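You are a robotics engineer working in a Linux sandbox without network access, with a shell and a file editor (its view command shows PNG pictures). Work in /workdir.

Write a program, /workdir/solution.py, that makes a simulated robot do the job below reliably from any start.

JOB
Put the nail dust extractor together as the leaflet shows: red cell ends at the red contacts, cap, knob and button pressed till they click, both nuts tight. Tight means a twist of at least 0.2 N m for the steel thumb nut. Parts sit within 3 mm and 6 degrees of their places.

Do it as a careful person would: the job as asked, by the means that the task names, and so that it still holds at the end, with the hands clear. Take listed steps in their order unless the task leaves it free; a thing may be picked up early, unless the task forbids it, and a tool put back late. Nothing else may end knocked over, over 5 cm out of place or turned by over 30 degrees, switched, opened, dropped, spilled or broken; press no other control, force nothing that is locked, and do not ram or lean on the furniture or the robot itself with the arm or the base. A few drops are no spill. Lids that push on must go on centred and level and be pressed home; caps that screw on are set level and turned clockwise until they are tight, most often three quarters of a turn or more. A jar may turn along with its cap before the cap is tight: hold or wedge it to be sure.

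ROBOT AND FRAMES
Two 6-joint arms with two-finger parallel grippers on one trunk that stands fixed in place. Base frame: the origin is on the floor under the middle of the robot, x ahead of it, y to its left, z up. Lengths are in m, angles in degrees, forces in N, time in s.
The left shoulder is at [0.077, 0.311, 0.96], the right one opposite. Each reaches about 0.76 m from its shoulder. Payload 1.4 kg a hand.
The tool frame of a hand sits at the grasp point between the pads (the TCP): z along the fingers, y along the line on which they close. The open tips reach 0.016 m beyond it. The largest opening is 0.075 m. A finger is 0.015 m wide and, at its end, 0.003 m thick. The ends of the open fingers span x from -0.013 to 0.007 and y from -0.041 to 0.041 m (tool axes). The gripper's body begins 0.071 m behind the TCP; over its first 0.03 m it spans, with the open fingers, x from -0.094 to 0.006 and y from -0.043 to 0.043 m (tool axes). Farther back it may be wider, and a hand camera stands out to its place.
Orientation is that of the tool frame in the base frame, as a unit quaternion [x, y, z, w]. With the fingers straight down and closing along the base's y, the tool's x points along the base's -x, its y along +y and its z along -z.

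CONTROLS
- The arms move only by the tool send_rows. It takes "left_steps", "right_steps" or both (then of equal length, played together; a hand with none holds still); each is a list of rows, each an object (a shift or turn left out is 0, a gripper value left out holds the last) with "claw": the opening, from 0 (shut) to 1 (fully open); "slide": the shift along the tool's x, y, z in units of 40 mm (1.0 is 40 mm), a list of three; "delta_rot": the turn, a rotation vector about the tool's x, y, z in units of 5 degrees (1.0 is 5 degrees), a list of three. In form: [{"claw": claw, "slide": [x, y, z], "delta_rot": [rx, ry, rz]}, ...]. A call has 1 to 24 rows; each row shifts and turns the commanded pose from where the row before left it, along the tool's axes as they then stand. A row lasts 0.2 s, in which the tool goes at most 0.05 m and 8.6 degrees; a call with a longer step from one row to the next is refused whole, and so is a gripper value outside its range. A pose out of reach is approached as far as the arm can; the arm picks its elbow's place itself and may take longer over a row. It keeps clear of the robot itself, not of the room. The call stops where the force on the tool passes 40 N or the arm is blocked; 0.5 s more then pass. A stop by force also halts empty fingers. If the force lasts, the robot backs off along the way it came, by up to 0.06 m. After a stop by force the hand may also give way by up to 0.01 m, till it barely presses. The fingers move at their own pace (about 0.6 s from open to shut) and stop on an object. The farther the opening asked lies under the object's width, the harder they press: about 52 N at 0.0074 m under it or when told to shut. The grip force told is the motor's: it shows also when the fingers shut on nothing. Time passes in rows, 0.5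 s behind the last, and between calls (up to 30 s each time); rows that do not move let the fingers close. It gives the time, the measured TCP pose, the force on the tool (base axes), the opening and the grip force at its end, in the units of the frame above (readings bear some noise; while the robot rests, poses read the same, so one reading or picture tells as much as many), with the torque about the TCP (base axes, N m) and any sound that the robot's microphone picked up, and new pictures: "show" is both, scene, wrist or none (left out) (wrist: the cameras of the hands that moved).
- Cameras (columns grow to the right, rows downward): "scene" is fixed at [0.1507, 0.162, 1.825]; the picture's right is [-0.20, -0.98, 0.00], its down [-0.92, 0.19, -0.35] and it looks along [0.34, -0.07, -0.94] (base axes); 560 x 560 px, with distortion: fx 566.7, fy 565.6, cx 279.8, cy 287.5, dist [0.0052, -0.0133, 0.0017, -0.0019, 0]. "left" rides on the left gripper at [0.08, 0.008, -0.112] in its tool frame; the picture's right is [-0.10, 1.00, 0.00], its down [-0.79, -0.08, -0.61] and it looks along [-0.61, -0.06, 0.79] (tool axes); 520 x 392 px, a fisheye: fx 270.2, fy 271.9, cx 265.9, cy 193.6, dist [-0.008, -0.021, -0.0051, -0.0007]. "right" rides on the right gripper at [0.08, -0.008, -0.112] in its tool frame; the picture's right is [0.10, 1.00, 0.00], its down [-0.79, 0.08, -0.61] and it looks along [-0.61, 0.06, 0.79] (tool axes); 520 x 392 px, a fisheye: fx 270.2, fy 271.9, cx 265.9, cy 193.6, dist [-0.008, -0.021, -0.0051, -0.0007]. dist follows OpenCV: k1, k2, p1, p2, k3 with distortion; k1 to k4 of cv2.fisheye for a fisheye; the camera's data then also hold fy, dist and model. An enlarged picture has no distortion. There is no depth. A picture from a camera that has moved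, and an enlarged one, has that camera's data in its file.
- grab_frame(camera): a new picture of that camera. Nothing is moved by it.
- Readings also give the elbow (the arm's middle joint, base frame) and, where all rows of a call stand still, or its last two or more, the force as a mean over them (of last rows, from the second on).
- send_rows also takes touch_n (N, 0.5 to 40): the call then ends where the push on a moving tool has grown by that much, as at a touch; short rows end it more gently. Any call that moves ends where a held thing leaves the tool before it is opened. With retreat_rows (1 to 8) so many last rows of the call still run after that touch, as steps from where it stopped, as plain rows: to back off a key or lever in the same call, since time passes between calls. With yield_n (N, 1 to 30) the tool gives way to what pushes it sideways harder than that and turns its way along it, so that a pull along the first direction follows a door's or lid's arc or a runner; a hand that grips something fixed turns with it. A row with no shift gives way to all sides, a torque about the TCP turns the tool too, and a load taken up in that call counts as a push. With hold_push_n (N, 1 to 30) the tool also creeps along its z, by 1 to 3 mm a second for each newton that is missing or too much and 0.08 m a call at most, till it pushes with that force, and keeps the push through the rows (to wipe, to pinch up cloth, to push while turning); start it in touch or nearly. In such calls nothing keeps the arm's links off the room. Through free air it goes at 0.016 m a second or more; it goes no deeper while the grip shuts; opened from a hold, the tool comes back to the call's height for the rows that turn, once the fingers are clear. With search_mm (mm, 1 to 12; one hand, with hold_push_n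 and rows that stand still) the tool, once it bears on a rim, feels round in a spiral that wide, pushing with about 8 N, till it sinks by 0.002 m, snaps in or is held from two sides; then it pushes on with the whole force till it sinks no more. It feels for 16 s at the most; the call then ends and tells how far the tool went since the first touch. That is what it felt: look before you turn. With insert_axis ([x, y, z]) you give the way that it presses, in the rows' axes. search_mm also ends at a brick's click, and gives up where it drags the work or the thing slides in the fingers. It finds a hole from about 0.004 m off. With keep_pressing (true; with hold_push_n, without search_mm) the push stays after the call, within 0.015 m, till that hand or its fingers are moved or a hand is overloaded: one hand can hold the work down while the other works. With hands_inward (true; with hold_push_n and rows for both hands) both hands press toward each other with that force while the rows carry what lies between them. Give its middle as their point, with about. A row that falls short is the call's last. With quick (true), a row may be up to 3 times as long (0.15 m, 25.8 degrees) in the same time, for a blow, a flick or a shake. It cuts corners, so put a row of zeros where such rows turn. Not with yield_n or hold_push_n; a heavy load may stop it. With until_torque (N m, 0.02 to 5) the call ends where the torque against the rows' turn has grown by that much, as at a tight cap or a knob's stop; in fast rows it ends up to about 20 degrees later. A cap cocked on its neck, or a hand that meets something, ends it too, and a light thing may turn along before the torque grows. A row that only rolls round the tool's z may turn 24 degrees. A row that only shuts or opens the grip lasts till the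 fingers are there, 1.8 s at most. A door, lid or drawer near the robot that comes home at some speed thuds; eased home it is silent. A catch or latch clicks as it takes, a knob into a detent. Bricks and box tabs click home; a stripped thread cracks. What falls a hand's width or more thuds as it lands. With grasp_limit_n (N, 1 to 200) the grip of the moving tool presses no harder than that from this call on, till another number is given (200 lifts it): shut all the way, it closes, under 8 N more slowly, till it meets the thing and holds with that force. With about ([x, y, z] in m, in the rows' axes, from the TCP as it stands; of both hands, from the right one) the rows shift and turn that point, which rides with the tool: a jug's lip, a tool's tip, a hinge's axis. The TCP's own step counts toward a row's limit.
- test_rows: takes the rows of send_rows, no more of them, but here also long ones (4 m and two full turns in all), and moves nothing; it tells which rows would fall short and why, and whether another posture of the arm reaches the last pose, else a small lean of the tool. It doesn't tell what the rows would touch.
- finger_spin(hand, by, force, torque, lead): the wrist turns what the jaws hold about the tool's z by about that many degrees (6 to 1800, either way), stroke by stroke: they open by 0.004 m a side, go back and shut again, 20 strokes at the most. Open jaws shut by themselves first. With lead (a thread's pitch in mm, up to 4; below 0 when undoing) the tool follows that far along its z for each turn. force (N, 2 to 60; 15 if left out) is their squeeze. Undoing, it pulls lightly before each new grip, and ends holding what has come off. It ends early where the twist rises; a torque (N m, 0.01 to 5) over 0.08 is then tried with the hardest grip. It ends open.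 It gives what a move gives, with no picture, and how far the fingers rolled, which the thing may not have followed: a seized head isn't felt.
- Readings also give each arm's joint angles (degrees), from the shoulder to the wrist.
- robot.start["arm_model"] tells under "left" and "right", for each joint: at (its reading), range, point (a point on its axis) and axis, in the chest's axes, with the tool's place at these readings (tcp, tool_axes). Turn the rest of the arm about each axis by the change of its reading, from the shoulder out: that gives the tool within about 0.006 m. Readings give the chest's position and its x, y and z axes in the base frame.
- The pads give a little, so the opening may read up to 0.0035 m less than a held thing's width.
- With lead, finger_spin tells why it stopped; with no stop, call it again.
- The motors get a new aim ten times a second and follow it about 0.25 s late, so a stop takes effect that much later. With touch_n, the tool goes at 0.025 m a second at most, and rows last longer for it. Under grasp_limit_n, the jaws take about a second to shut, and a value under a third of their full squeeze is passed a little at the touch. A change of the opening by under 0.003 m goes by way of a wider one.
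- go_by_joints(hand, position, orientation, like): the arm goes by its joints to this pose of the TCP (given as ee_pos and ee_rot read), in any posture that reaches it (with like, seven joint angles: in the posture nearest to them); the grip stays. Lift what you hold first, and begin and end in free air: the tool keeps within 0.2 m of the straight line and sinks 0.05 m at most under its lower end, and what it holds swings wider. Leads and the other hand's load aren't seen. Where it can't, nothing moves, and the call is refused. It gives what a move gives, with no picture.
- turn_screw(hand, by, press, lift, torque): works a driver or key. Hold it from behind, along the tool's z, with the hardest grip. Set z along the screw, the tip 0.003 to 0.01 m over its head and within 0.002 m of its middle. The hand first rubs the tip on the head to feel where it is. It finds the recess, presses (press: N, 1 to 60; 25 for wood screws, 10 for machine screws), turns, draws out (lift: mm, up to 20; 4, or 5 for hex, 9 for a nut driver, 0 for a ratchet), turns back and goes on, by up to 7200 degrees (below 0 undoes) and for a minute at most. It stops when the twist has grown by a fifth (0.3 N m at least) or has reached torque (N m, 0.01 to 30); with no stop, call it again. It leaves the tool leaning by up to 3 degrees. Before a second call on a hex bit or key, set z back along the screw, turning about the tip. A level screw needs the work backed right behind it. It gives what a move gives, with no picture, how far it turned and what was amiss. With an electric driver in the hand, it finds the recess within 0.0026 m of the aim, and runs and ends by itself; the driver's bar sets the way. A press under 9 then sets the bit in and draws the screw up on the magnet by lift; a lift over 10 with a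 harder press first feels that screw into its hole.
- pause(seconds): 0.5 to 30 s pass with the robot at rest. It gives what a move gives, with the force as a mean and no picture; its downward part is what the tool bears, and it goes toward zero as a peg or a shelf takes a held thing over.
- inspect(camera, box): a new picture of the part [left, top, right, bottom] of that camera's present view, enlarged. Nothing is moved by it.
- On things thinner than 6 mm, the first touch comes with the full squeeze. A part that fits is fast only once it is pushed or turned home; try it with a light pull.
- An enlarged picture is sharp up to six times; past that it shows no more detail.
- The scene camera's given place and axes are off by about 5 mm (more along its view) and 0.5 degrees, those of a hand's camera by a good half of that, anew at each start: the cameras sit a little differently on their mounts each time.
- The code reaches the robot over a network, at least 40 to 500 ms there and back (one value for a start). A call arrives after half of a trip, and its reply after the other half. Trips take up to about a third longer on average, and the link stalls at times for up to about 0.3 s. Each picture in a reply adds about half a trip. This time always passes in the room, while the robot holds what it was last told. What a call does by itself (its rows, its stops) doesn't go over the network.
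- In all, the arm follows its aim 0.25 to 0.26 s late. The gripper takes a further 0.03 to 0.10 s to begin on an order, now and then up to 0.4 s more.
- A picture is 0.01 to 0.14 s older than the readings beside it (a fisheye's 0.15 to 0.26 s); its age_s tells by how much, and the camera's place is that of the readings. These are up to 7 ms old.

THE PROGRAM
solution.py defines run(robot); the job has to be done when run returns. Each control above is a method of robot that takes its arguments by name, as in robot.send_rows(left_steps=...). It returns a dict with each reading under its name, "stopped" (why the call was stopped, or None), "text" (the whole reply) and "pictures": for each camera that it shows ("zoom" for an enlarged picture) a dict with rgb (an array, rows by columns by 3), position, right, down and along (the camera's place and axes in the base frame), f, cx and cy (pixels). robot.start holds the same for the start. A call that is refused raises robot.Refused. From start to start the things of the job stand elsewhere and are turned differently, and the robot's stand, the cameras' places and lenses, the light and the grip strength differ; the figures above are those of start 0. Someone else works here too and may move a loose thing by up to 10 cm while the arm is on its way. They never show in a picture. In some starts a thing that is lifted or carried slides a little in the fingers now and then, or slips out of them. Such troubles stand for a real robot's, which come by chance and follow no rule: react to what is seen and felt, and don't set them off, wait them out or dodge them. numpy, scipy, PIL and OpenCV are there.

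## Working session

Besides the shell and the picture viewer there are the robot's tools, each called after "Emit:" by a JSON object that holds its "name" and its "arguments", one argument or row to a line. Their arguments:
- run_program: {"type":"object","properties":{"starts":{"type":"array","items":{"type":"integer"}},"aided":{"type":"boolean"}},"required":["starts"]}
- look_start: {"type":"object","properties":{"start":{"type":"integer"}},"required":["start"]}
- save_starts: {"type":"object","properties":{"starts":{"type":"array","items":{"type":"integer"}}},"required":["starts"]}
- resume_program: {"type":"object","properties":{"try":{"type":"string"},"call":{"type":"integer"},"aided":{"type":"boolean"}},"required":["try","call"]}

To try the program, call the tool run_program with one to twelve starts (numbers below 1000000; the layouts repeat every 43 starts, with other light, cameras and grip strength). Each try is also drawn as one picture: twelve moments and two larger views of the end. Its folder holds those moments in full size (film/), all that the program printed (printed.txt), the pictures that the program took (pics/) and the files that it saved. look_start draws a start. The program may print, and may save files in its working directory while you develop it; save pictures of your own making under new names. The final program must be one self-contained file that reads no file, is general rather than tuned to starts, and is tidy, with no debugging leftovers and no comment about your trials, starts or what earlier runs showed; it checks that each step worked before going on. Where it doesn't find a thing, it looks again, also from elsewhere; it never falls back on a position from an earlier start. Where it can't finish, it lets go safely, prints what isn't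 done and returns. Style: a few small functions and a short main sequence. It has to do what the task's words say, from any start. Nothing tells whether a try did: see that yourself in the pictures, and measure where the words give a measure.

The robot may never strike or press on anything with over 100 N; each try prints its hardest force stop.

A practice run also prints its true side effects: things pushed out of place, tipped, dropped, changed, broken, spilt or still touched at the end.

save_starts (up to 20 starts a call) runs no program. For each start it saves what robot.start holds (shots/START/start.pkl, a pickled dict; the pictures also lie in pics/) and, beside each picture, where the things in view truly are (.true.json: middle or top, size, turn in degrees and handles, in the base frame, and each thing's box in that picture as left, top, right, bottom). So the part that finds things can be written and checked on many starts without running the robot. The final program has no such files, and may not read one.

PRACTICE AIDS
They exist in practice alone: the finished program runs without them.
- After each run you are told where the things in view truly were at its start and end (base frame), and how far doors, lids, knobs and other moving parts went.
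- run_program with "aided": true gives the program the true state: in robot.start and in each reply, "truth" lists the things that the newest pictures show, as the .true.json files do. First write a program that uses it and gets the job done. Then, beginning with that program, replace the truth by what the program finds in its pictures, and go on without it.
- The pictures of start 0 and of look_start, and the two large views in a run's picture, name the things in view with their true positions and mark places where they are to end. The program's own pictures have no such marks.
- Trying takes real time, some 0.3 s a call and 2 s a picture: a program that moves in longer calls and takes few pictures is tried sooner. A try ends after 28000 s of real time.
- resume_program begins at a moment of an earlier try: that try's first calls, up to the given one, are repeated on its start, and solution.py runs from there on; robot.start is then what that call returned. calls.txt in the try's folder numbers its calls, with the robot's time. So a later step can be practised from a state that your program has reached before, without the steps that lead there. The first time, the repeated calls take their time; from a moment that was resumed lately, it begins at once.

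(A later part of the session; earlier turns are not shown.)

```bash
cd /workdir; python build.py; wc -l src/*.py; cat src/a_geometry.py src/ab_dbg.py src/b_vision.py
```

```text
1891 lines
  153 src/a_geometry.py
   61 src/ab_dbg.py
  237 src/b_vision.py
  170 src/c_models.py
   89 src/cb_find.py
  257 src/d_arm.py
  195 src/e_bench.py
  229 src/f_plan.py
  163 src/g_move.py
  131 src/h_fit.py
   91 src/i_nut.py
   93 src/z_main.py
 1869 total
"""Assembles the nail dust extractor.

Shape models are fitted to the edges in the hand cameras' pictures. The housing doubles as the
target on which the arms are calibrated. Poses are 4 x 4 matrices in m; models are written in mm.
"""
from collections import namedtuple
from contextlib import suppress
from dataclasses import dataclass
from functools import cached_property, lru_cache
from itertools import islice, product, takewhile

import cv2
import numpy as np
from numpy.linalg import inv, norm
from scipy.spatial.transform import Rotation

MM, DEG = 0.001, np.pi / 180


class Trouble(Exception):
    """A step has not worked."""


# ---------------------------------------------------------------- geometry

def rot(x=0.0, y=0.0, z=0.0):
    return cv2.Rodrigues(np.array([x, y, z], float))[0]


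def rotvec(R):
    return Rotation.from_matrix(R).as_rotvec()


def frame(place=(0, 0, 0), R=None):
    T = np.eye(4)
    T[:3, 3] = place
    if R is not None:
        T[:3, :3] = R
    return T


def spot(x=0, y=0, z=0, yaw=0):
    """A level pose, in mm and degrees."""
    return frame(np.array([x, y, z]) * MM, rot(z=yaw * DEG))


def apply(T, points):
    return points @ T[:3, :3].T + T[:3, 3]


def unit(v):
    return v / (norm(v, axis=-1, keepdims=True) + 1e-12)


def moved(T, step):
    return frame(T[:3, 3] + step[:3], rot(*step[3:]) @ T[:3, :3])


def raised(T, height):
    return frame((0, 0, height)) @ T


def offset(T, origin):
    """The shift and turn that take the origin to T."""
    return np.r_[T[:3, 3] - origin[:3, 3], rotvec(T[:3, :3] @ origin[:3, :3].T)]


def yaw_of(T):
    return np.arctan2(T[1, 0] - T[0, 1], T[0, 0] + T[1, 1])


def tilt_of(T):
    return np.arccos(np.clip(T[2, 2], -1, 1))


def spread(shift, turn):
    """The covariance of a pose, from standard deviations in mm and degrees."""
    return np.diag(np.r_[np.broadcast_to(shift, 3) * MM, np.broadcast_to(turn, 3) * DEG] ** 2)


# ---------------------------------------------------------------- kinematics

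DOWN = np.diag([-1.0, 1.0, -1.0])
SIGN = {"left": 1, "right": -1}
BASE = {side: np.array([0.06, 0.3 * sign, 0.96]) for side, sign in SIGN.items()}
UPPER, FORE, BEND = 0.264, np.hypot(0.245, 0.06), np.arctan2(0.06, 0.245)
WRIST = np.array([0.044, 0, 0.1663])
LOW = np.array([-140, -80, 30, -86, -80, -116]) * DEG
HIGH = np.array([140, 112, 170, 86, 80, 116]) * DEG


def pitches(q):
    """How far the upper arm, the forearm and the wrist lean from the vertical."""
    return np.cumsum(q[..., 1:4], axis=-1) - [0, BEND, 0]


def forward(side, q):
    """The tool's pose; q holds yaw, shoulder, elbow, wrist, lean and roll."""
    turn, pitch, links = rot(z=q[0]), pitches(q), np.array([UPPER, FORE, 0.074])
    R = turn @ rot(y=pitch[2] - np.pi) @ rot(x=q[4]) @ rot(z=q[5]) @ DOWN
    return frame(BASE[side] + turn @ [0.02 + links @ np.sin(pitch), 0, links @ np.cos(pitch)] + R @ WRIST, R)


def inverse(side, T):
    """The joint angles for a pose, or for each of a row of poses."""
    x, y, z = (T[..., :3, 3] - T[..., :3, :3] @ WRIST - BASE[side]).T
    yaw, (ahead, left, up) = np.arctan2(y, x), np.moveaxis((T[..., :3, :3] @ DOWN).T, 1, 0)
    out, across = np.cos(yaw) * ahead + np.sin(yaw) * left, np.cos(yaw) * left - np.sin(yaw) * ahead
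    pitch, lean, roll = np.arctan2(out[2], up[2]), -np.arcsin(across[2]), np.arctan2(across[0], across[1])
    r, h = np.hypot(x, y) - 0.02 + 0.074 * np.sin(pitch), z + 0.074 * np.cos(pitch)
    e = np.arccos(np.clip((r * r + h * h - UPPER ** 2 - FORE ** 2) / (2 * UPPER * FORE), -1, 1))
    a = np.arctan2(r, h) - np.arctan2(FORE * np.sin(e), UPPER + FORE * np.cos(e))
    return np.array([yaw, a, e + BEND, pitch + np.pi - a - e - BEND, lean, roll]).T


def derivative(pose_at, x):
    """How a pose shifts and turns with each of its parameters."""
    T = pose_at(x)
    return np.array([offset(pose_at(x + 1e-5 * e), T) / 1e-5 for e in np.eye(len(x))]).T


def leeway(q):
    """The angle by which the joints keep inside their ranges."""
    return np.minimum(q - LOW, HIGH - q).min(-1)


def body_gap(T):
    """How near the hand comes to the robot's deck and to the feet of its arms."""
    balls = np.array([[87, 0, -120, 22], [-79, 0, -86, 44], [-43, 0, -199, 47], [0, 44, -80, 4], [0, -44, -80, 4],
                      [0, 41, -5, 9], [0, -41, -5, 9]]) * MM
    x, y, z = apply(T, balls[:, :3]).T
    deck = norm(np.maximum([x - 0.162, np.abs(y) - 0.438, z - 0.856, 0.777 - z], 0), axis=0)
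    foot = norm(np.maximum([np.hypot(x - 0.06, np.abs(y) - 0.3) - 0.055, z - 1.008], 0), axis=0)
    return (np.minimum(deck, foot) - balls[:, 3]).min()


def hand_pose(place, yaw=0.0, tilt=0.0):
    """Fingers down, turned by yaw and then tilted away from their camera, in degrees."""
    return frame(place, rot(z=yaw * DEG) @ rot(y=-tilt * DEG) @ DOWN)


def read_pose(reading, side):
    return frame(reading[side + "_ee_pos"], Rotation.from_quat(reading[side + "_ee_rot"]).as_matrix())


def read_joints(reading, side):
    """The joint angles that agree best with both the angles and the pose that were read."""
    j, sign = np.array(reading[side + "_joint angles"]) * DEG, SIGN[side]
    q = np.array([-sign * j[0], j[1], j[3], j[4], sign * (j[5] - np.pi / 2), sign * j[6]])
    J = derivative(lambda x: forward(side, x), q)
    weighted = J.T @ inv(spread(0.1, 0.05))
    return q + np.linalg.solve(weighted @ J + np.eye(6) / (0.04 * DEG) ** 2,
                               weighted @ offset(read_pose(reading, side), forward(side, q)))
import sys, time, pickle, os
np.set_printoptions(precision=2, suppress=True, linewidth=200)
U = np.array([1e3] * 3 + [1 / DEG] * 3)
LOG = {}
def note(*a):
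    if LOG.get("robot") is None: return
    if "f" not in LOG: LOG["f"] = open("log.txt", "w", buffering=1)
    print("%d|%.0f" % (LOG["robot"]._n - 1, time.process_time()), *[("%.2f" % x if isinstance(x, (float, np.floating)) else x) for x in a], file=LOG["f"])
def keep(tag, view, items=(), **more):
    if LOG.get("robot") is None: return
    os.makedirs("views", exist_ok=True); LOG["n"] = LOG.get("n", 0) + 1
    name = "views/%03d_%s" % (LOG["n"], tag.replace(" ", "_"))
    cv2.imwrite(name + ".png", view.rgb[:, :, ::-1])
    ident = lambda s: getattr(s, "tag", None)
    pickle.dump(dict(f=view.f, c=view.centre, pose=view.pose, blockers=[(ident(s), T) for s, T in view.blockers], items=[(ident(s), T) for s, T in items], **more), open(name + ".pkl", "wb"))
    note("  kept", name)
T0 = time.time()
CFG = eval(open("/workdir/cfg.py").read())
def start_number(): return int(os.getcwd().split("start")[-1])
def wanted(step):
    names = CFG.get(start_number())
    return names is None or step.kind.name in names
def tell(r):
    for t in r.get("truth") or []:
        key = (t["name"], tuple(t["centre"]), t["yaw"], t["tilt"])
        if key not in LOG.setdefault("told", set()):
            LOG["told"].add(key); note("TRUTH", *key, {k: v for k, v in t.items() if k not in ("name", "centre", "yaw", "tilt", "size", "box", "foot_top_z")} or "")
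def trace(arm, r):
    if LOG.get("robot") is None: return
    if time.time() - T0 > 60 * CFG["minutes"]: note("GIVEN UP wall clock", r["time_s"]); raise SystemExit
    for line in r["text"].split("\n"):
        if not line.startswith(("time_s", "left_", "right_", "chest", "stop", "left joints", "right joints", "truth")) and line.strip(): note("TEXT", line[:300])
    if "t" not in LOG: LOG["t"] = open("trace.pkl", "wb")
    pickle.dump(dict(n=LOG["robot"]._n - 1, side=arm.side, aim=arm.aim, q=arm.q, r={k: v for k, v in r.items() if k not in ("pictures", "truth")}), LOG["t"]); LOG["t"].flush()
class Pk(pickle.Pickler):
    def persistent_id(self, o):
        if o is LOG["robot"]: return ("robot", 0)
        if isinstance(o, Kind): return ("kind", KINDS.index(o))
        if isinstance(o, Step): return ("step", STEPS.index(o))
        if isinstance(o, type) and o.__module__ == Pk.__module__: return ("cls", o.__name__)
class Uk(pickle.Unpickler):
    def persistent_load(self, p): return LOG["robot"] if p[0] == "robot" else KINDS[p[1]] if p[0] == "kind" else STEPS[p[1]] if p[0] == "step" else globals()[p[1]]
def checkpoint(bench, step, **more):
    if LOG.get("robot") is None: return
    n = LOG["robot"]._n - 1 + LOG.get("base", 0); os.makedirs("ck", exist_ok=True)
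    try:
        with open("ck/%d.pkl" % n, "wb") as f: Pk(f).dump(dict(bench=bench, step=step, **more))
    except Exception as e: note("no checkpoint", e)
    note("checkpoint", n)
def resumed(robot):
    if robot.start["time_s"] < 1: return None
    import glob
    for f in sorted(glob.glob("/workdir/runs/*_start%s/ck/*.pkl" % os.getcwd().split("start")[-1]), reverse=True):
        d = Uk(open(f, "rb")).load()
        if abs(max(a.reading["time_s"] for a in d["bench"].arms.values()) - robot.start["time_s"]) < 0.6:
            note("resumed", f, robot._n); LOG["more"] = d; return d["bench"]
    raise RuntimeError("no checkpoint at %s" % robot.start["time_s"])
def truths(robot, names=None):
    r = robot.grab_frame(camera="scene")
    for t in r.get("truth") or []:
        if names is None or any(n in t["name"] for n in names): note("TRUTH", t["name"], t.get("centre"), t.get("yaw"), t.get("tilt"), t.get("foot_top_z"))
# ---------------------------------------------------------------- shapes

def box(x, y, z0, z1, at=(0, 0), top=None):
    """A block with half sides x, y (top: those of its upper face)."""
    signs = np.array([[1, 1], [-1, 1], [-1, -1], [1, -1]])
    return np.array([np.c_[signs * half + at, [z] * 4] for half, z in (((x, y), z0), (top or (x, y), z1))]) * MM


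def drum(r, z0, z1, at=(0, 0), top=None, n=24):
    """A cylinder or a cone."""
    a = np.arange(n) * 2 * np.pi / n
    ring = np.c_[np.cos(a), np.sin(a)] * 2 / (1 + np.cos(np.pi / n))
    return np.array([np.c_[ring * s + at, [z] * n] for s, z in ((r, z0), (top or r, z1))]) * MM


def rim(x, y, inner_x, inner_y, z0, z1, at=(0, 0)):
    """Four walls round a rectangular opening."""
    return [wall for s in (1, -1) for wall in (
        box(x, (y - inner_y) / 2, z0, z1, (at[0], at[1] + s * (y + inner_y) / 2)),
        box((x - inner_x) / 2, y, z0, z1, (at[0] + s * (x + inner_x) / 2, at[1])))]


def hole(r, z, at=(0, 0)):
    """The outline of a hole in a top face."""
    return drum(r, z, z + 0.02, at, n=16)


class Shape:
    """Convex solids, each between two rings of corners, with points sampled along their edges."""

    def __init__(self, solids, spacing=2 * MM):
        self.solids, self.first, ends, faces, planes = solids, [], [], [], []
        for low, high in solids:
            middle, nxt = (low + high).mean(0) / 2, np.roll(np.arange(len(low)), -1)
            anchors = np.vstack([low, low[0], high[0]])
            caps = [np.cross(ring[1] - ring[0], ring[2] - ring[1]) for ring in (low, high)]
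            normals = unit(np.vstack([np.cross(high[nxt] - low, high - low[nxt]), *caps]) / MM ** 2)
            normals *= np.sign(np.sum(normals * (anchors - middle), 1))[:, None]
            sides, flat = normals[:-2], np.ones_like(low)
            self.first.append(sum(map(len, planes)))
            planes.append(np.c_[normals, np.sum(normals * anchors, 1)])
            ends += [np.stack(e, 1) for e in ((low, low[nxt]), (high, high[nxt]), (low[nxt], high[nxt]))]
            faces += [np.stack(f, 1) for f in ((sides, flat * normals[-2]), (sides, flat * normals[-1]), (sides, sides[nxt]))]
        self.planes, ends, faces = np.vstack(planes).astype(np.float32), np.vstack(ends), np.vstack(faces)
        run = ends[:, 1] - ends[:, 0]
        length = norm(run, axis=1)
        count = np.where(length > 0.3 * MM, np.maximum(1, np.round(length / spacing)), 0).astype(int)
        edge = np.repeat(np.arange(len(run)), count)
        share = np.concatenate([(np.arange(n) + 0.5) / n for n in count if n])
        self.points, self.ways, self.faces = ends[edge, 0] + run[edge] * share[:, None], unit(run[edge]), faces[edge]
        self.sharp = np.sum(self.faces[:, 0] * self.faces[:, 1], 1) < 0.8
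        self.hull = cv2.convexHull((self.points[:, :2] / MM).astype(np.float32))
        self.radius, self.height = norm(self.points[:, :2], axis=1).max(), self.points[:, 2].max()

    def heights(self, points):
        return points.astype(np.float32) @ self.planes[:, :3].T - self.planes[:, 3]

    def gap(self, points):
        """About how near the points come to the shape; below 0 where one is inside."""
        return np.maximum.reduceat(self.heights(points), self.first, axis=1).min()

    def hides(self, eye, points, grow=-0.1 * MM):
        """Which of the points lie behind a solid, seen from the eye."""
        rate = (eye - points).astype(np.float32) @ self.planes[:, :3].T + 1e-12
        t = (grow - self.heights(points)) / rate
        enter = np.maximum.reduceat(np.where(rate < 0, t, 0), self.first, axis=1)
        leave = np.minimum.reduceat(np.where(rate > 0, t, 1), self.first, axis=1)
        return np.any(np.maximum(enter, 0) < np.minimum(leave, 1), axis=1)

    def outline(self, eye):
        """Indices of the edge points that face the eye."""
        front = np.einsum("nkj,nj->nk", self.faces, unit(eye - self.points)) > 0
        return np.flatnonzero((front[:, 0] != front[:, 1]) | (front.all(1) & self.sharp))


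class Wire:
    """Lines that are in sight from wherever they are seen."""

    def __init__(self, lines):
        pieces = [pair for line in lines for pair in zip(line, line[1:])]
        self.points = np.vstack([np.linspace(a, b, 14)[1:-1] for a, b in pieces])
        self.ways = np.repeat([unit(b - a) for a, b in pieces], 12, axis=0)

    def hides(self, eye, points):
        return np.zeros(len(points), bool)

    def outline(self, eye):
        return np.arange(len(self.points))


# ---------------------------------------------------------------- pictures

def camera_pose(picture):
    u, _, v = np.linalg.svd(np.array([picture["right"], picture["down"], picture["along"]]).T)
    return frame(picture["position"], u @ v)


def sample(image, uv):
    return cv2.remap(image, uv.astype(np.float32), None, cv2.INTER_LINEAR, borderMode=cv2.BORDER_REPLICATE)


class View:
    """A picture without distortion, its camera's pose, and the (shape, pose) pairs in its way."""

    def __init__(self, picture, pose, blockers=(), white=5.25):
        self.rgb, self.f, self.centre = picture["rgb"], picture["f"], np.array([picture["cx"], picture["cy"]])
        self.pose, self.eye, self.blockers, self.white = pose, pose[:3, 3], list(blockers), white

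    @cached_property
    def smooth(self):
        return cv2.GaussianBlur(self.rgb.astype(np.float32) + 25, (0, 0), 1.0)

    def tones(self, points):
        return np.log(sample(self.smooth, self.project(points)[None])[0])

    def project(self, points):
        c = apply(inv(self.pose), points)
        return c[..., :2] / np.maximum(c[..., 2:], 1e-3) * self.f + self.centre

    def covers(self, points):
        uv = self.project(points)
        return np.all((uv > 3) & (uv < np.array(self.rgb.shape[1::-1]) - 4), -1)

    def blocked(self, points):
        hidden = np.zeros(len(points), bool)
        for shape, T in self.blockers:
            hidden |= shape.hides(apply(inv(T), self.eye), apply(inv(T), points), 0.7 * MM)
        return hidden

    def edges(self, shape, T, most=1400):
        """The shape's visible edge points, and the ways that the edges run there."""
        eye = apply(inv(T), self.eye)
        i = shape.outline(eye)
        i = i[self.covers(apply(T, shape.points[i]))]
        i = i[::len(i) // most + 1]
        i = i[~shape.hides(eye, shape.points[i])]
        i = i[~self.blocked(apply(T, shape.points[i]))]
        return apply(T, shape.points[i]), shape.ways[i] @ T[:3, :3].T

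    def peaks(self, uv, normal, span):
        """Offsets and strengths of the picture's edges along each normal."""
        s = np.arange(-span - 2, span + 3, dtype=np.float32)
        line, along = uv[:, None] + s[:, None] * normal[:, None], normal[:, None, ::-1] * [2, -2]
        a, b, c = (sample(self.smooth, line + k * along) for k in (-1, 0, 1))
        mean = (a + b + c) / 3
        slope, light = (mean[:, 2:] - mean[:, :-2]) / 2, mean[:, 2:-2]
        left, mid, right, across = (norm(d / light, axis=2) for d in (slope[:, :-2], slope[:, 1:-1], slope[:, 2:], (a - c)[:, 2:-2] / 4))
        clean = np.maximum(mid - 1.5 * across - 0.006, 0) * ((mid > left) & (mid >= right))
        shift = np.clip(0.5 * (right - left) / (2 * mid - left - right + 1e-9), -0.5, 0.5)
        return s[2:-2] + shift, clean / (clean + 0.03)

    def compare(self, shape, T, span):
        """For each visible edge point: its pixels per shift and turn, and the edges found near it."""
        points, ways = self.edges(shape, T)
        if len(points) < 12:
            return None
        uv, c = self.project(points), apply(inv(self.pose), points)
        normal = unit(self.project(points + MM * ways) - uv)[:, ::-1] * [1, -1]
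        rate = np.c_[normal, -np.sum(normal * c[:, :2], 1) / c[:, 2]] * (self.f / c[:, 2:]) @ self.pose[:3, :3].T
        return np.c_[rate, np.cross(points - T[:3, 3], rate)], *self.peaks(uv, normal, span)


@dataclass
class Fit:
    pose: np.ndarray
    support: float  # the share of the outline that the picture bears out
    cov: np.ndarray


def fit(shape, start, views, cov, widths=(8, 4, 2, 1.2), prior=None):
    """Refines a pose till the shape's edges lie on the pictures', in ever narrower bands of pixels."""
    T, prior, firm = start, start if prior is None else prior, inv(cov)
    for width in widths:
        found = [c for c in (view.compare(shape, T, int(2.5 * width + 3)) for view in views) if c]
        if not found:
            return Fit(start, 0.0, cov)
        J, places, strengths = map(np.concatenate, zip(*found))
        step = np.zeros(6)
        for _ in range(6):
            votes = strengths * np.exp(-0.5 * ((places - (J @ step)[:, None]) / width) ** 2)
            total = votes.sum(1) + 1e-9
            trust = total / (total + 0.25)
            weight = trust / (width ** 2 * max(2, len(J) / 120))
            info = (J.T * weight) @ J + firm
            step = np.linalg.solve(info, J.T @ (weight * (votes * places).sum(1) / total) - firm @ offset(T, prior))
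        T = moved(T, step)
    return Fit(T, trust.mean(), inv(info))


class Chart:
    """A picture laid out on a plane, as edge vectors of twice their normal's angle."""

    def __init__(self, view, plane, radius, cell):
        self.view, self.plane, self.cell, self.half = view, plane, cell, int(radius / cell)
        s = np.arange(-self.half, self.half + 1) * cell
        points = apply(plane, np.stack([*np.meshgrid(s, s), np.zeros((len(s), len(s)))], -1))
        blur = max(0.5, 0.5 * cell * view.f / norm(plane[:3, 3] - view.eye))
        tone = np.log(sample(cv2.GaussianBlur(view.rgb.astype(np.float32), (0, 0), blur), view.project(points)) + 25)
        gx, gy = (cv2.Sobel(tone, -1, *k, scale=1 / 8) for k in ((1, 0), (0, 1)))
        edges = np.dstack([np.sum(gx * gx - gy * gy, 2), np.sum(2 * gx * gy, 2)])
        edges *= view.covers(points)[..., None] / (norm(edges, axis=2, keepdims=True) + 0.05 ** 2)
        self.edges = cv2.GaussianBlur(edges, (0, 0), 0.8)

    def flatten(self, points):
        eye, points = apply(inv(self.plane), self.view.eye), apply(inv(self.plane), points)
        return (eye + (points - eye) * eye[2] / (eye[2] - points[:, 2:]))[:, :2] / self.cell

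    def matches(self, points, ways, most=1):
        """The best (score, shift) pairs for an outline that may slide over the plane."""
        flat = self.flatten(points)
        x, y = unit(self.flatten(points + MM * ways) - flat).T
        half = int(np.abs(flat).max(initial=0)) + 1
        if len(points) < 12 or half >= self.half:
            return []
        stencil = np.zeros((2 * half + 1, 2 * half + 1, 2), np.float32)
        np.add.at(stencil, tuple(np.round(flat).astype(int).T[::-1] + half), np.c_[y * y - x * x, -2 * x * y] / len(flat))
        scores = cv2.matchTemplate(self.edges, stencil, cv2.TM_CCORR)
        v, u = np.nonzero(scores == cv2.dilate(scores, np.ones((9, 9))))
        return [(scores[v[i], u[i]], self.plane[:3, :2] @ (np.array([u[i], v[i]]) + half - self.half) * self.cell)
                for i in np.argsort(-scores[v, u])[:most]]


def search(shape, poses, chart, most=1):
    """The (score, pose) pairs of the poses slid to where they match the chart best, the best first."""
    found = [(score, frame(shift) @ T) for T in poses for score, shift in chart.matches(*chart.view.edges(shape, T), most)]
    return sorted(found, key=lambda pair: -pair[0])


def refit(shape, guess, view, centre, size, reach, cov, rolls=(0,)):
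    """Fits a pose after finding where within reach, across the line of sight, the shape shows."""
    axis = unit(view.eye - centre)
    across = unit(np.cross(view.pose[:3, 1], axis))
    plane = frame(centre, np.array([across, np.cross(axis, across), axis]).T)
    poses = [plane @ spot(yaw=roll) @ inv(plane) @ guess for roll in rolls]
    found = search(shape, poses, Chart(view, plane, size + reach, size / 70))
    fits = [fit(shape, T, [view], cov, prior=guess) for _, T in found[:2]]
    return max(fits, key=lambda f: f.support, default=Fit(guess, 0.0, cov))
```

```bash
cd /workdir; cat src/c_models.py src/cb_find.py
```

```text
# ---------------------------------------------------------------- the things of the job

MAT_TOP, MAT_THICKNESS = 0.746, 6 * MM
STUDS = [(45, 74.1), (45, -74.1)]


def housing_solids():
    """The origin is under its middle; x points to the fan box, y to the side marked ON."""
    solids = [box(45, 84, 0, 24.5, (-70, 0)), box(69.7, 83.7, 0, 5.9, (45, 0)), box(24, 43.9, 24.5, 30, (-78.1, 0)),
              *rim(70.05, 84.05, 66.35, 80.35, 0, 57.8, (44.95, 0)), *rim(23.45, 23.45, 20, 20, 5.9, 12.4, (45, 0))]
    for s in (1, -1):
        stud = (45, 74.1 * s)
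        solids += [drum(7.1, 5.9, 57.8, stud, n=16), drum(2.75, 57.8, 103.2, stud, n=16), drum(2.75, 103.2, 104.2, stud, 2, 16),
                   drum(2.65, 24.5, 35, (-78.1, 69.2 * s), n=16)]
        solids += [box(6, 2.6, 30, 40.8, (x, 28.4 * s)) for x in (-89.6, -66.6)]
        solids += [box(half, 3.5, 30, 37.7, (x, 16.5 * s)) for x, half in ((-99, 1.7), (-78.1, 3.85), (-57.2, 1.7))]
        solids += [box(2, 2, 14.2, 44.2, (x + 10 * k, 82.2 * s)) for x in (-8, 68) for k in range(4)]
    return solids


def fan_solids():
    blade = np.array([[[x, c - w, z - d], [x, c + w, z + d], [x, c + w, z + d - t], [x, c - w, z - d - t]]
                      for x, w, z, d, t, c in ((10, 5.6, 6.7, 4.4, 0.6, 0.9), (49.3, 13.8, 6.3, 3.75, 0.4, 0))]) * MM
    return [drum(13.05, 0, 18), hole(2.85, 18)] + [blade @ rot(z=k * 2 * np.pi / 7).T for k in range(7)]


def cell_solids():
    """It lies along x, red end forward."""
    return [s[..., [2, 0, 1]] + [0, 0, 7 * MM] for s in (drum(7, -24.5, 11.3), drum(7, 11.3, 23.6))]


def knob_solids(r, height):
    return [drum(r, 0, height - 2.1), drum(r, height - 2.1, height, top=r - 2.1)]


def rest_solids():
    a = np.arange(16) // 4 * np.pi / 2 + np.arange(16) % 4 * np.pi / 6
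    corners = np.repeat([[22, 42], [-22, 42], [-22, -42], [22, -42]], 4, axis=0)
    rings = [np.c_[corners + r * np.c_[np.cos(a), np.sin(a)], [z] * 16] * MM
             for r, z in ((5.9, 29.7), (5.9, 36), (5.1, 39), (3, 41.2), (0.6, 42))]
    return [box(28, 48, 0, 29.7)] + [np.array(pair) for pair in zip(rings, rings[1:])]


def frame_solids():
    return [*rim(70, 84, 61.4, 63.5, 0.7, 11.9), box(61, 6.3, 0.7, 18.8), *(hole(3.7, 11.9, (0, y)) for y in (74, -74)),
            *(box(3, 63.5, 0.7, 2.7, (17.8 * k, 0)) for k in range(-3, 4))]


def grille_solids():
    return [*rim(70, 84, 62.4, 63.6, 0, 12.5), box(69, 83, 0, 12.3), box(2.8, 17.4, 12.3, 25),
            *(hole(3.7, 12.5, (0, y)) for y in (74, -74))]


@lru_cache(64)
def gripper_shape(opening):
    """The hand in its tool frame, at an opening in whole mm."""
    solids = [box(50, 43, -110, -64, (-44, 0)), drum(32, -250, -110, (-44, 0), n=8)]
    for s in (1, -1):
        rings = [np.array([[x, y, z], [6, y, z], [6, y + t, z], [x, y + t, z]]) * [1, s, 1] * MM for y in [opening / 2]
                 for x, t, z in ((-8, 3, 16), (-26, 8.4, -11.5), (-58, 21, -45), (-94, 21, -64))]
        solids += [np.array(pair) for pair in zip(rings, rings[1:])]
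    sh = Shape(solids, 5 * MM); sh.tag = ('gripper', opening); return sh  # dbg
    return Shape(solids, 5 * MM)


HOUSING = Shape(housing_solids())
CAMERA = Shape([box(14, 22, -128, -98, (82, 0)), box(40, 14, -126, -104, (40, 0))], 10 * MM)
FINGER = np.array([[-30.7, 0, -20], [-8.7, 0, 13], [6, 0, 16], [6, 2.9, 16], [6, 8.3, -11.5], [6, 13.4, -25]])
OPEN_FINGERS = Wire([(FINGER + [0, 37.5, 0]) * [1, s, 1] * MM for s in (1, -1)])
HOUSING.tag, OPEN_FINGERS.tag = 'housing', 'fingers'  # dbg
MAT_HALF = np.array([148.5, 385]) * MM
MAT = Shape([box(*MAT_HALF / MM, -6, 0)], 6 * MM)
LEAFLET = np.array([[[x, 330, z], [420, 330, z], [420, -330, z], [x, -330, z]] for x, z in ((185, 0), (365, 280))]) * MM
SURROUNDINGS = [Shape([solid], 40 * MM) for solid in (LEAFLET, box(400, 20, 0, 400, (0, -660)))]  # from the mat's middle
DECK = Shape([box(150, 440, 775, 858, (16, 0))], 40 * MM)  # of the robot, in the base frame
MAT.tag, DECK.tag = 'mat', 'deck'  # dbg


@dataclass(eq=False)
class Kind:
    """A sort of part. Its origin is under its middle; lengths are in mm."""
    name: str
    shape: Shape
    symmetry: int  # in how many ways it may be turned
    face: float  # the height of its plainest outline
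    paint: list  # points on its top, each with its colour
    grips: list  # the hand's yaw, its shift ahead, and the width between the fingers
    band: tuple  # between which heights the fingers hold it
    slides: tuple = (0,)  # shifts along its length at which it looks much the same

    @cached_property
    def turns(self):
        return np.array([spot(yaw=360 * k / self.symmetry) for k in range(self.symmetry)])

    @cached_property
    def plan(self):
        """Its plainest outline from straight above, as points and the ways that the edges run."""
        eye, shape = np.array([0, 0, 5.0]), self.shape
        i = shape.outline(eye)
        i = i[~shape.hides(eye, shape.points[i]) & (np.abs(shape.points[i, 2] / MM - self.face) < 7.1)]
        i = i[norm(shape.ways[i, :2], axis=1) > 0.5]
        return shape.points[i] * [1, 1, 0], unit(shape.ways[i] * [1, 1, 0])


def ring_of(r, z, colour):
    return [((r * np.cos(a), r * np.sin(a), z), colour) for a in np.arange(6) * np.pi / 3]


def ends_of(z, colour):
    return [((x, y, z), colour) for x in (-50, 25, 50) for y in (-74, 74)]


# A colour is the logarithm of its share of white in each channel, and how much its brightness varies.
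BLACK, DARK, GREY = (-1.35, -1.35, -1.35, 0.25), (-0.85, -0.83, -0.8, 0.45), (-0.55, -0.51, -0.45, 0.22)
WHITE, STEEL, PLEATS = (0, 0, 0.03, 0.3), (-0.5, -0.49, -0.49, 1.0), (-0.6, -0.57, -0.54, 0.35)
RED, BLUE, YELLOW = (-0.05, -1.2, -1.25, 0.3), (-1.15, -0.6, -0.03, 0.3), (0.13, 0, -1.35, 0.3)
PINK, COPPER = (0.05, -0.28, -0.11, 0.25), (0, -0.24, -0.33, 0.3)
ROUND = 24

MOTOR = Kind("motor", Shape([box(19, 19, 0, 16.8), drum(12, 16.8, 18.7), drum(2.45, 18.7, 44.1, n=16)]), 4, 16.8,
             ring_of(8, 18.7, DARK) + ring_of(16, 16.8, WHITE), [(0, 0, 38)], (8, 16.8))
FAN = Kind("fan", Shape(fan_solids()), 7, 7, ring_of(8, 18, DARK), [(yaw, 0, 26) for yaw in (0, 17, 34)], (11.3, 18))
CAP = Kind("cap", Shape(knob_solids(8, 12), MM), ROUND, 10, ring_of(3, 12, YELLOW), [(0, 0, 16)], (1.5, 10))
CELL = Kind("cell", Shape(cell_solids(), MM), 1, 7, [((x, 0, 13), BLUE if x < 0 else RED) for x in (-18, -15, -12, 16, 18, 20)],
            [(0, 0, 14), (180, 0, 14), *product((90, -90), (0, 5, -5), [49])], (2, 10))
KNOB = Kind("knob", Shape(knob_solids(11.8, 17), MM), ROUND, 15, ring_of(6, 17, GREY) + ring_of(1, 17, GREY),
            [(0, 0, 23.6)], (3, 15))
BUTTON = Kind("button", Shape(knob_solids(8.5, 14), MM), ROUND, 12, ring_of(3, 14, RED), [(0, 0, 17)], (2, 12))
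REST = Kind("wrist rest", Shape(rest_solids()), 2, 36, ring_of(18, 42, PINK), [(90, shift, 56) for shift in (0, -20, 20)], (17, 36))
FRAME = Kind("frame", Shape(frame_solids()), 2, 11.9, ends_of(11.9, GREY), [(0, shift, 13) for shift in (0, -20)], (6, 19))
FILTER = Kind("filter", Shape([*rim(59.1, 27, 56.7, 24.8, 0, 15.3), box(58, 26, 0, 11)]), 2, 15.4, ring_of(18, 12, PLEATS),
              [(0, shift, 54) for shift in (-20, 20, -35)], (8.5, 15.4), (0, 11, -11, 22, -22, 33, -33))
GRILLE = Kind("grille", Shape(grille_solids()), 2, 12.5, ends_of(12.5, COPPER), [(90, 0, 5.6), (0, 0, 34.8)], (14, 25))
WASHER = Kind("washer", Shape([drum(9.5, 0, 8), hole(3.4, 8)], MM), ROUND, 8, ring_of(6.5, 8, BLACK), [(0, 0, 19)], (0.7, 8))
NUT = Kind("nut", Shape([drum(10.5, 0, 3.8), drum(12.8, 3.8, 13), hole(3.3, 13)], MM), ROUND, 13, ring_of(8, 13, STEEL),
           [(0, 0, 25.5)], (2.5, 13))
KINDS = [FRAME, GRILLE, FILTER, REST, FAN, MOTOR, CELL, CAP, BUTTON, WASHER, KNOB, NUT]
for k in KINDS: k.shape.tag = k.name  # dbg


@dataclass(eq=False)
class Step:
    """A part's place in the housing."""
    kind: Kind
    seat: np.ndarray
    entry: float  # how many mm above its seat it meets what guides it
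    clicks: bool = False
    drop: float = 0  # how many mm above its seat the fingers have to leave it
    guide: Shape = None  # what guides it, where that has play in the housing


def set_at(shape, T):
    return [apply(T, solid) for solid in shape.solids]


def stud_top(stud, low):
    return Shape([drum(2.75, low, 103.2, stud, n=16), drum(2.75, 103.2, 104.2, stud, 2, 16)], MM)


STEPS = [Step(MOTOR, spot(45, 0, 6), 6.5),
         Step(FAN, spot(45, 0, 26), 25.5, guide=Shape(set_at(MOTOR.shape, spot(45, 0, 6)))),
         Step(CAP, spot(45, 0, 44), 7.5, True, guide=Shape([drum(13.05, 38, 44, (45, 0)), drum(2.45, 44, 50.1, (45, 0), n=16)], MM)),
         Step(CELL, spot(-89.6, 0, 31, 90), 8), Step(CELL, spot(-66.6, 0, 31, -90), 8),
         Step(KNOB, spot(-78.1, -69.2, 26.2), 9, True), Step(BUTTON, spot(-78.1, 69.2, 26.2), 9, True),
         Step(REST, spot(-78.1, 0, 25), 5), Step(FRAME, spot(45, 0, 58), 46),
         *(Step(FILTER, spot(45, y, 61.3), 8.7, drop=9.5, guide=Shape(set_at(FRAME.shape, spot(45, 0, 58)))) for y in (35, -35)),
         Step(GRILLE, spot(45, 0, 70), 34),
         *(Step(WASHER, spot(*stud, 82.5), 21.5, guide=stud_top(stud, 83)) for stud in STUDS),
         *(Step(NUT, spot(*stud, 90.5), 13.5, guide=stud_top(stud, 91)) for stud in STUDS)]
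for i, st in enumerate(STEPS): st.guide and setattr(st.guide, 'tag', ('guide', i))  # dbg
# ---------------------------------------------------------------- finding parts

@dataclass(eq=False)
class Part:
    kind: Kind
    pose: np.ndarray
    score: float = 0.0

    @property
    def place(self):
        return self.pose[:3, 3]

    def overlaps(self, shape, T):
        """Whether its middle lies within the outline of another thing."""
        x, y, _ = apply(inv(T), self.place)
        return cv2.pointPolygonTest(shape.hull, (x / MM, y / MM), True) > -5


def paint_penalty(kind, T, view):
    """Grows with how far the colours in the picture differ from the part's."""
    points, colours = apply(T, np.array([p for p, _ in kind.paint]) * MM), np.array([c for _, c in kind.paint])
    shown = view.covers(points) & ~view.blocked(points)
    tint = colours[:, :3] - colours[:, :3].mean(1, keepdims=True)
    error = view.tones(points) - view.white - colours[:, :3]
    light, paler = error.mean(1, keepdims=True), np.sum(error * unit(tint), 1, keepdims=True)
    deviations = np.c_[light / colours[:, 3:], paler / (0.06 + 0.25 * norm(tint, axis=1, keepdims=True)),
                       (error - light - paler * unit(tint)) / 0.07]
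    return 0.12 * max(np.minimum(norm(deviations, axis=1), 5)[shown].mean() - 1.4, 0) if shown.any() else 0.1


def guesses(kind, view, centre, reach):
    """Rough (score, pose, view) triples for a part of this kind within reach of a place on the table."""
    size, (points, ways), found = kind.shape.radius, kind.plan, []
    chart = Chart(view, frame(centre + [0, 0, kind.face * MM]), reach + size, max(reach / 170, size / 25, 0.7 * MM))
    steps = 1 if kind.symmetry == ROUND else int(2 * np.pi * size / chart.cell / kind.symmetry / 3) + 1
    for yaw in np.arange(steps) * 2 * np.pi / kind.symmetry / steps:
        R = rot(z=yaw)
        for score, shift in chart.matches(apply(chart.plane, points @ R.T), ways @ R.T, 10 // steps + 2):
            found.append((score - paint_penalty(kind, frame(centre + shift, R), view), frame(centre + shift, R), view))
    return found


def levelled(T):
    """A part that seems to lie about level does."""
    return T if tilt_of(T) > 4 * DEG else frame(T[:3, 3], rot(z=yaw_of(T)))


def nearest_turn(kind, T, like):
    """Of the poses in which a part looks the same as at T, the one most like another."""
    R = inv(T) @ like
    if kind is CELL:
        return T @ spot(z=7) @ frame(R=rot(x=np.arctan2(R[2, 1] - R[1, 2], R[1, 1] + R[2, 2]))) @ spot(z=-7)
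    if kind.symmetry == ROUND:
        return T @ frame(R=rot(z=yaw_of(R)))
    return min(T @ kind.turns, key=lambda P: norm(offset(P, like)[3:]))


def fit_part(kind, T, view, cov, band, slides=(0,)):
    """Fits a part whose edges lie within a band of some mm of where they are expected."""
    pixels = view.f / norm(T[:3, 3] - view.eye) * MM
    widths = np.maximum(np.array([1, 0.5, 0.22, 0]) * band * pixels, 1.45)
    seen = max((fit(kind.shape, T @ spot(slide), [view], cov, widths) for slide in slides), key=lambda f: f.support)
    return Fit(nearest_turn(kind, seen.pose, T), seen.support, seen.cov)


def share_shown(kind, T, view):
    points = apply(T, kind.shape.points[::len(kind.shape.points) // 60 + 1])
    return np.mean(view.covers(points) & ~view.blocked(points))


def examine(kind, T, view):
    """Fits a part from a rough pose, and scores it by its edges, its colours and how much of it shows."""
    seen = fit_part(kind, T, view, spread([5, 5, 4], [5, 5, 6]), 3, kind.slides)
    doubt = paint_penalty(kind, seen.pose, view) + 0.6 * max(0.7 - share_shown(kind, seen.pose, view), 0)
    return Part(kind, seen.pose, seen.support - doubt)


def best_parts(kind, found, taken, count, tries=4):
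    """The likeliest parts among rough guesses, apart from each other and from the (shape, pose) pairs taken."""
    tried, parts, chosen = [], [], []
    for _, T, view in sorted(found, key=lambda guess: -guess[0]):
        fresh = all(other is not view or norm(T[:3, 3] - place) > 0.5 * kind.shape.radius for place, other in tried)
        if len(tried) < tries and fresh and not any(Part(kind, T).overlaps(*thing) for thing in taken):
            tried.append((T[:3, 3], view))
            parts.append(examine(kind, T, view))
    for part in sorted(parts, key=lambda p: -p.score):
        if len(chosen) < count and part.score > 0.42 and not any(part.overlaps(kind.shape, p.pose) for p in chosen):
            chosen.append(part)
    return chosen
```

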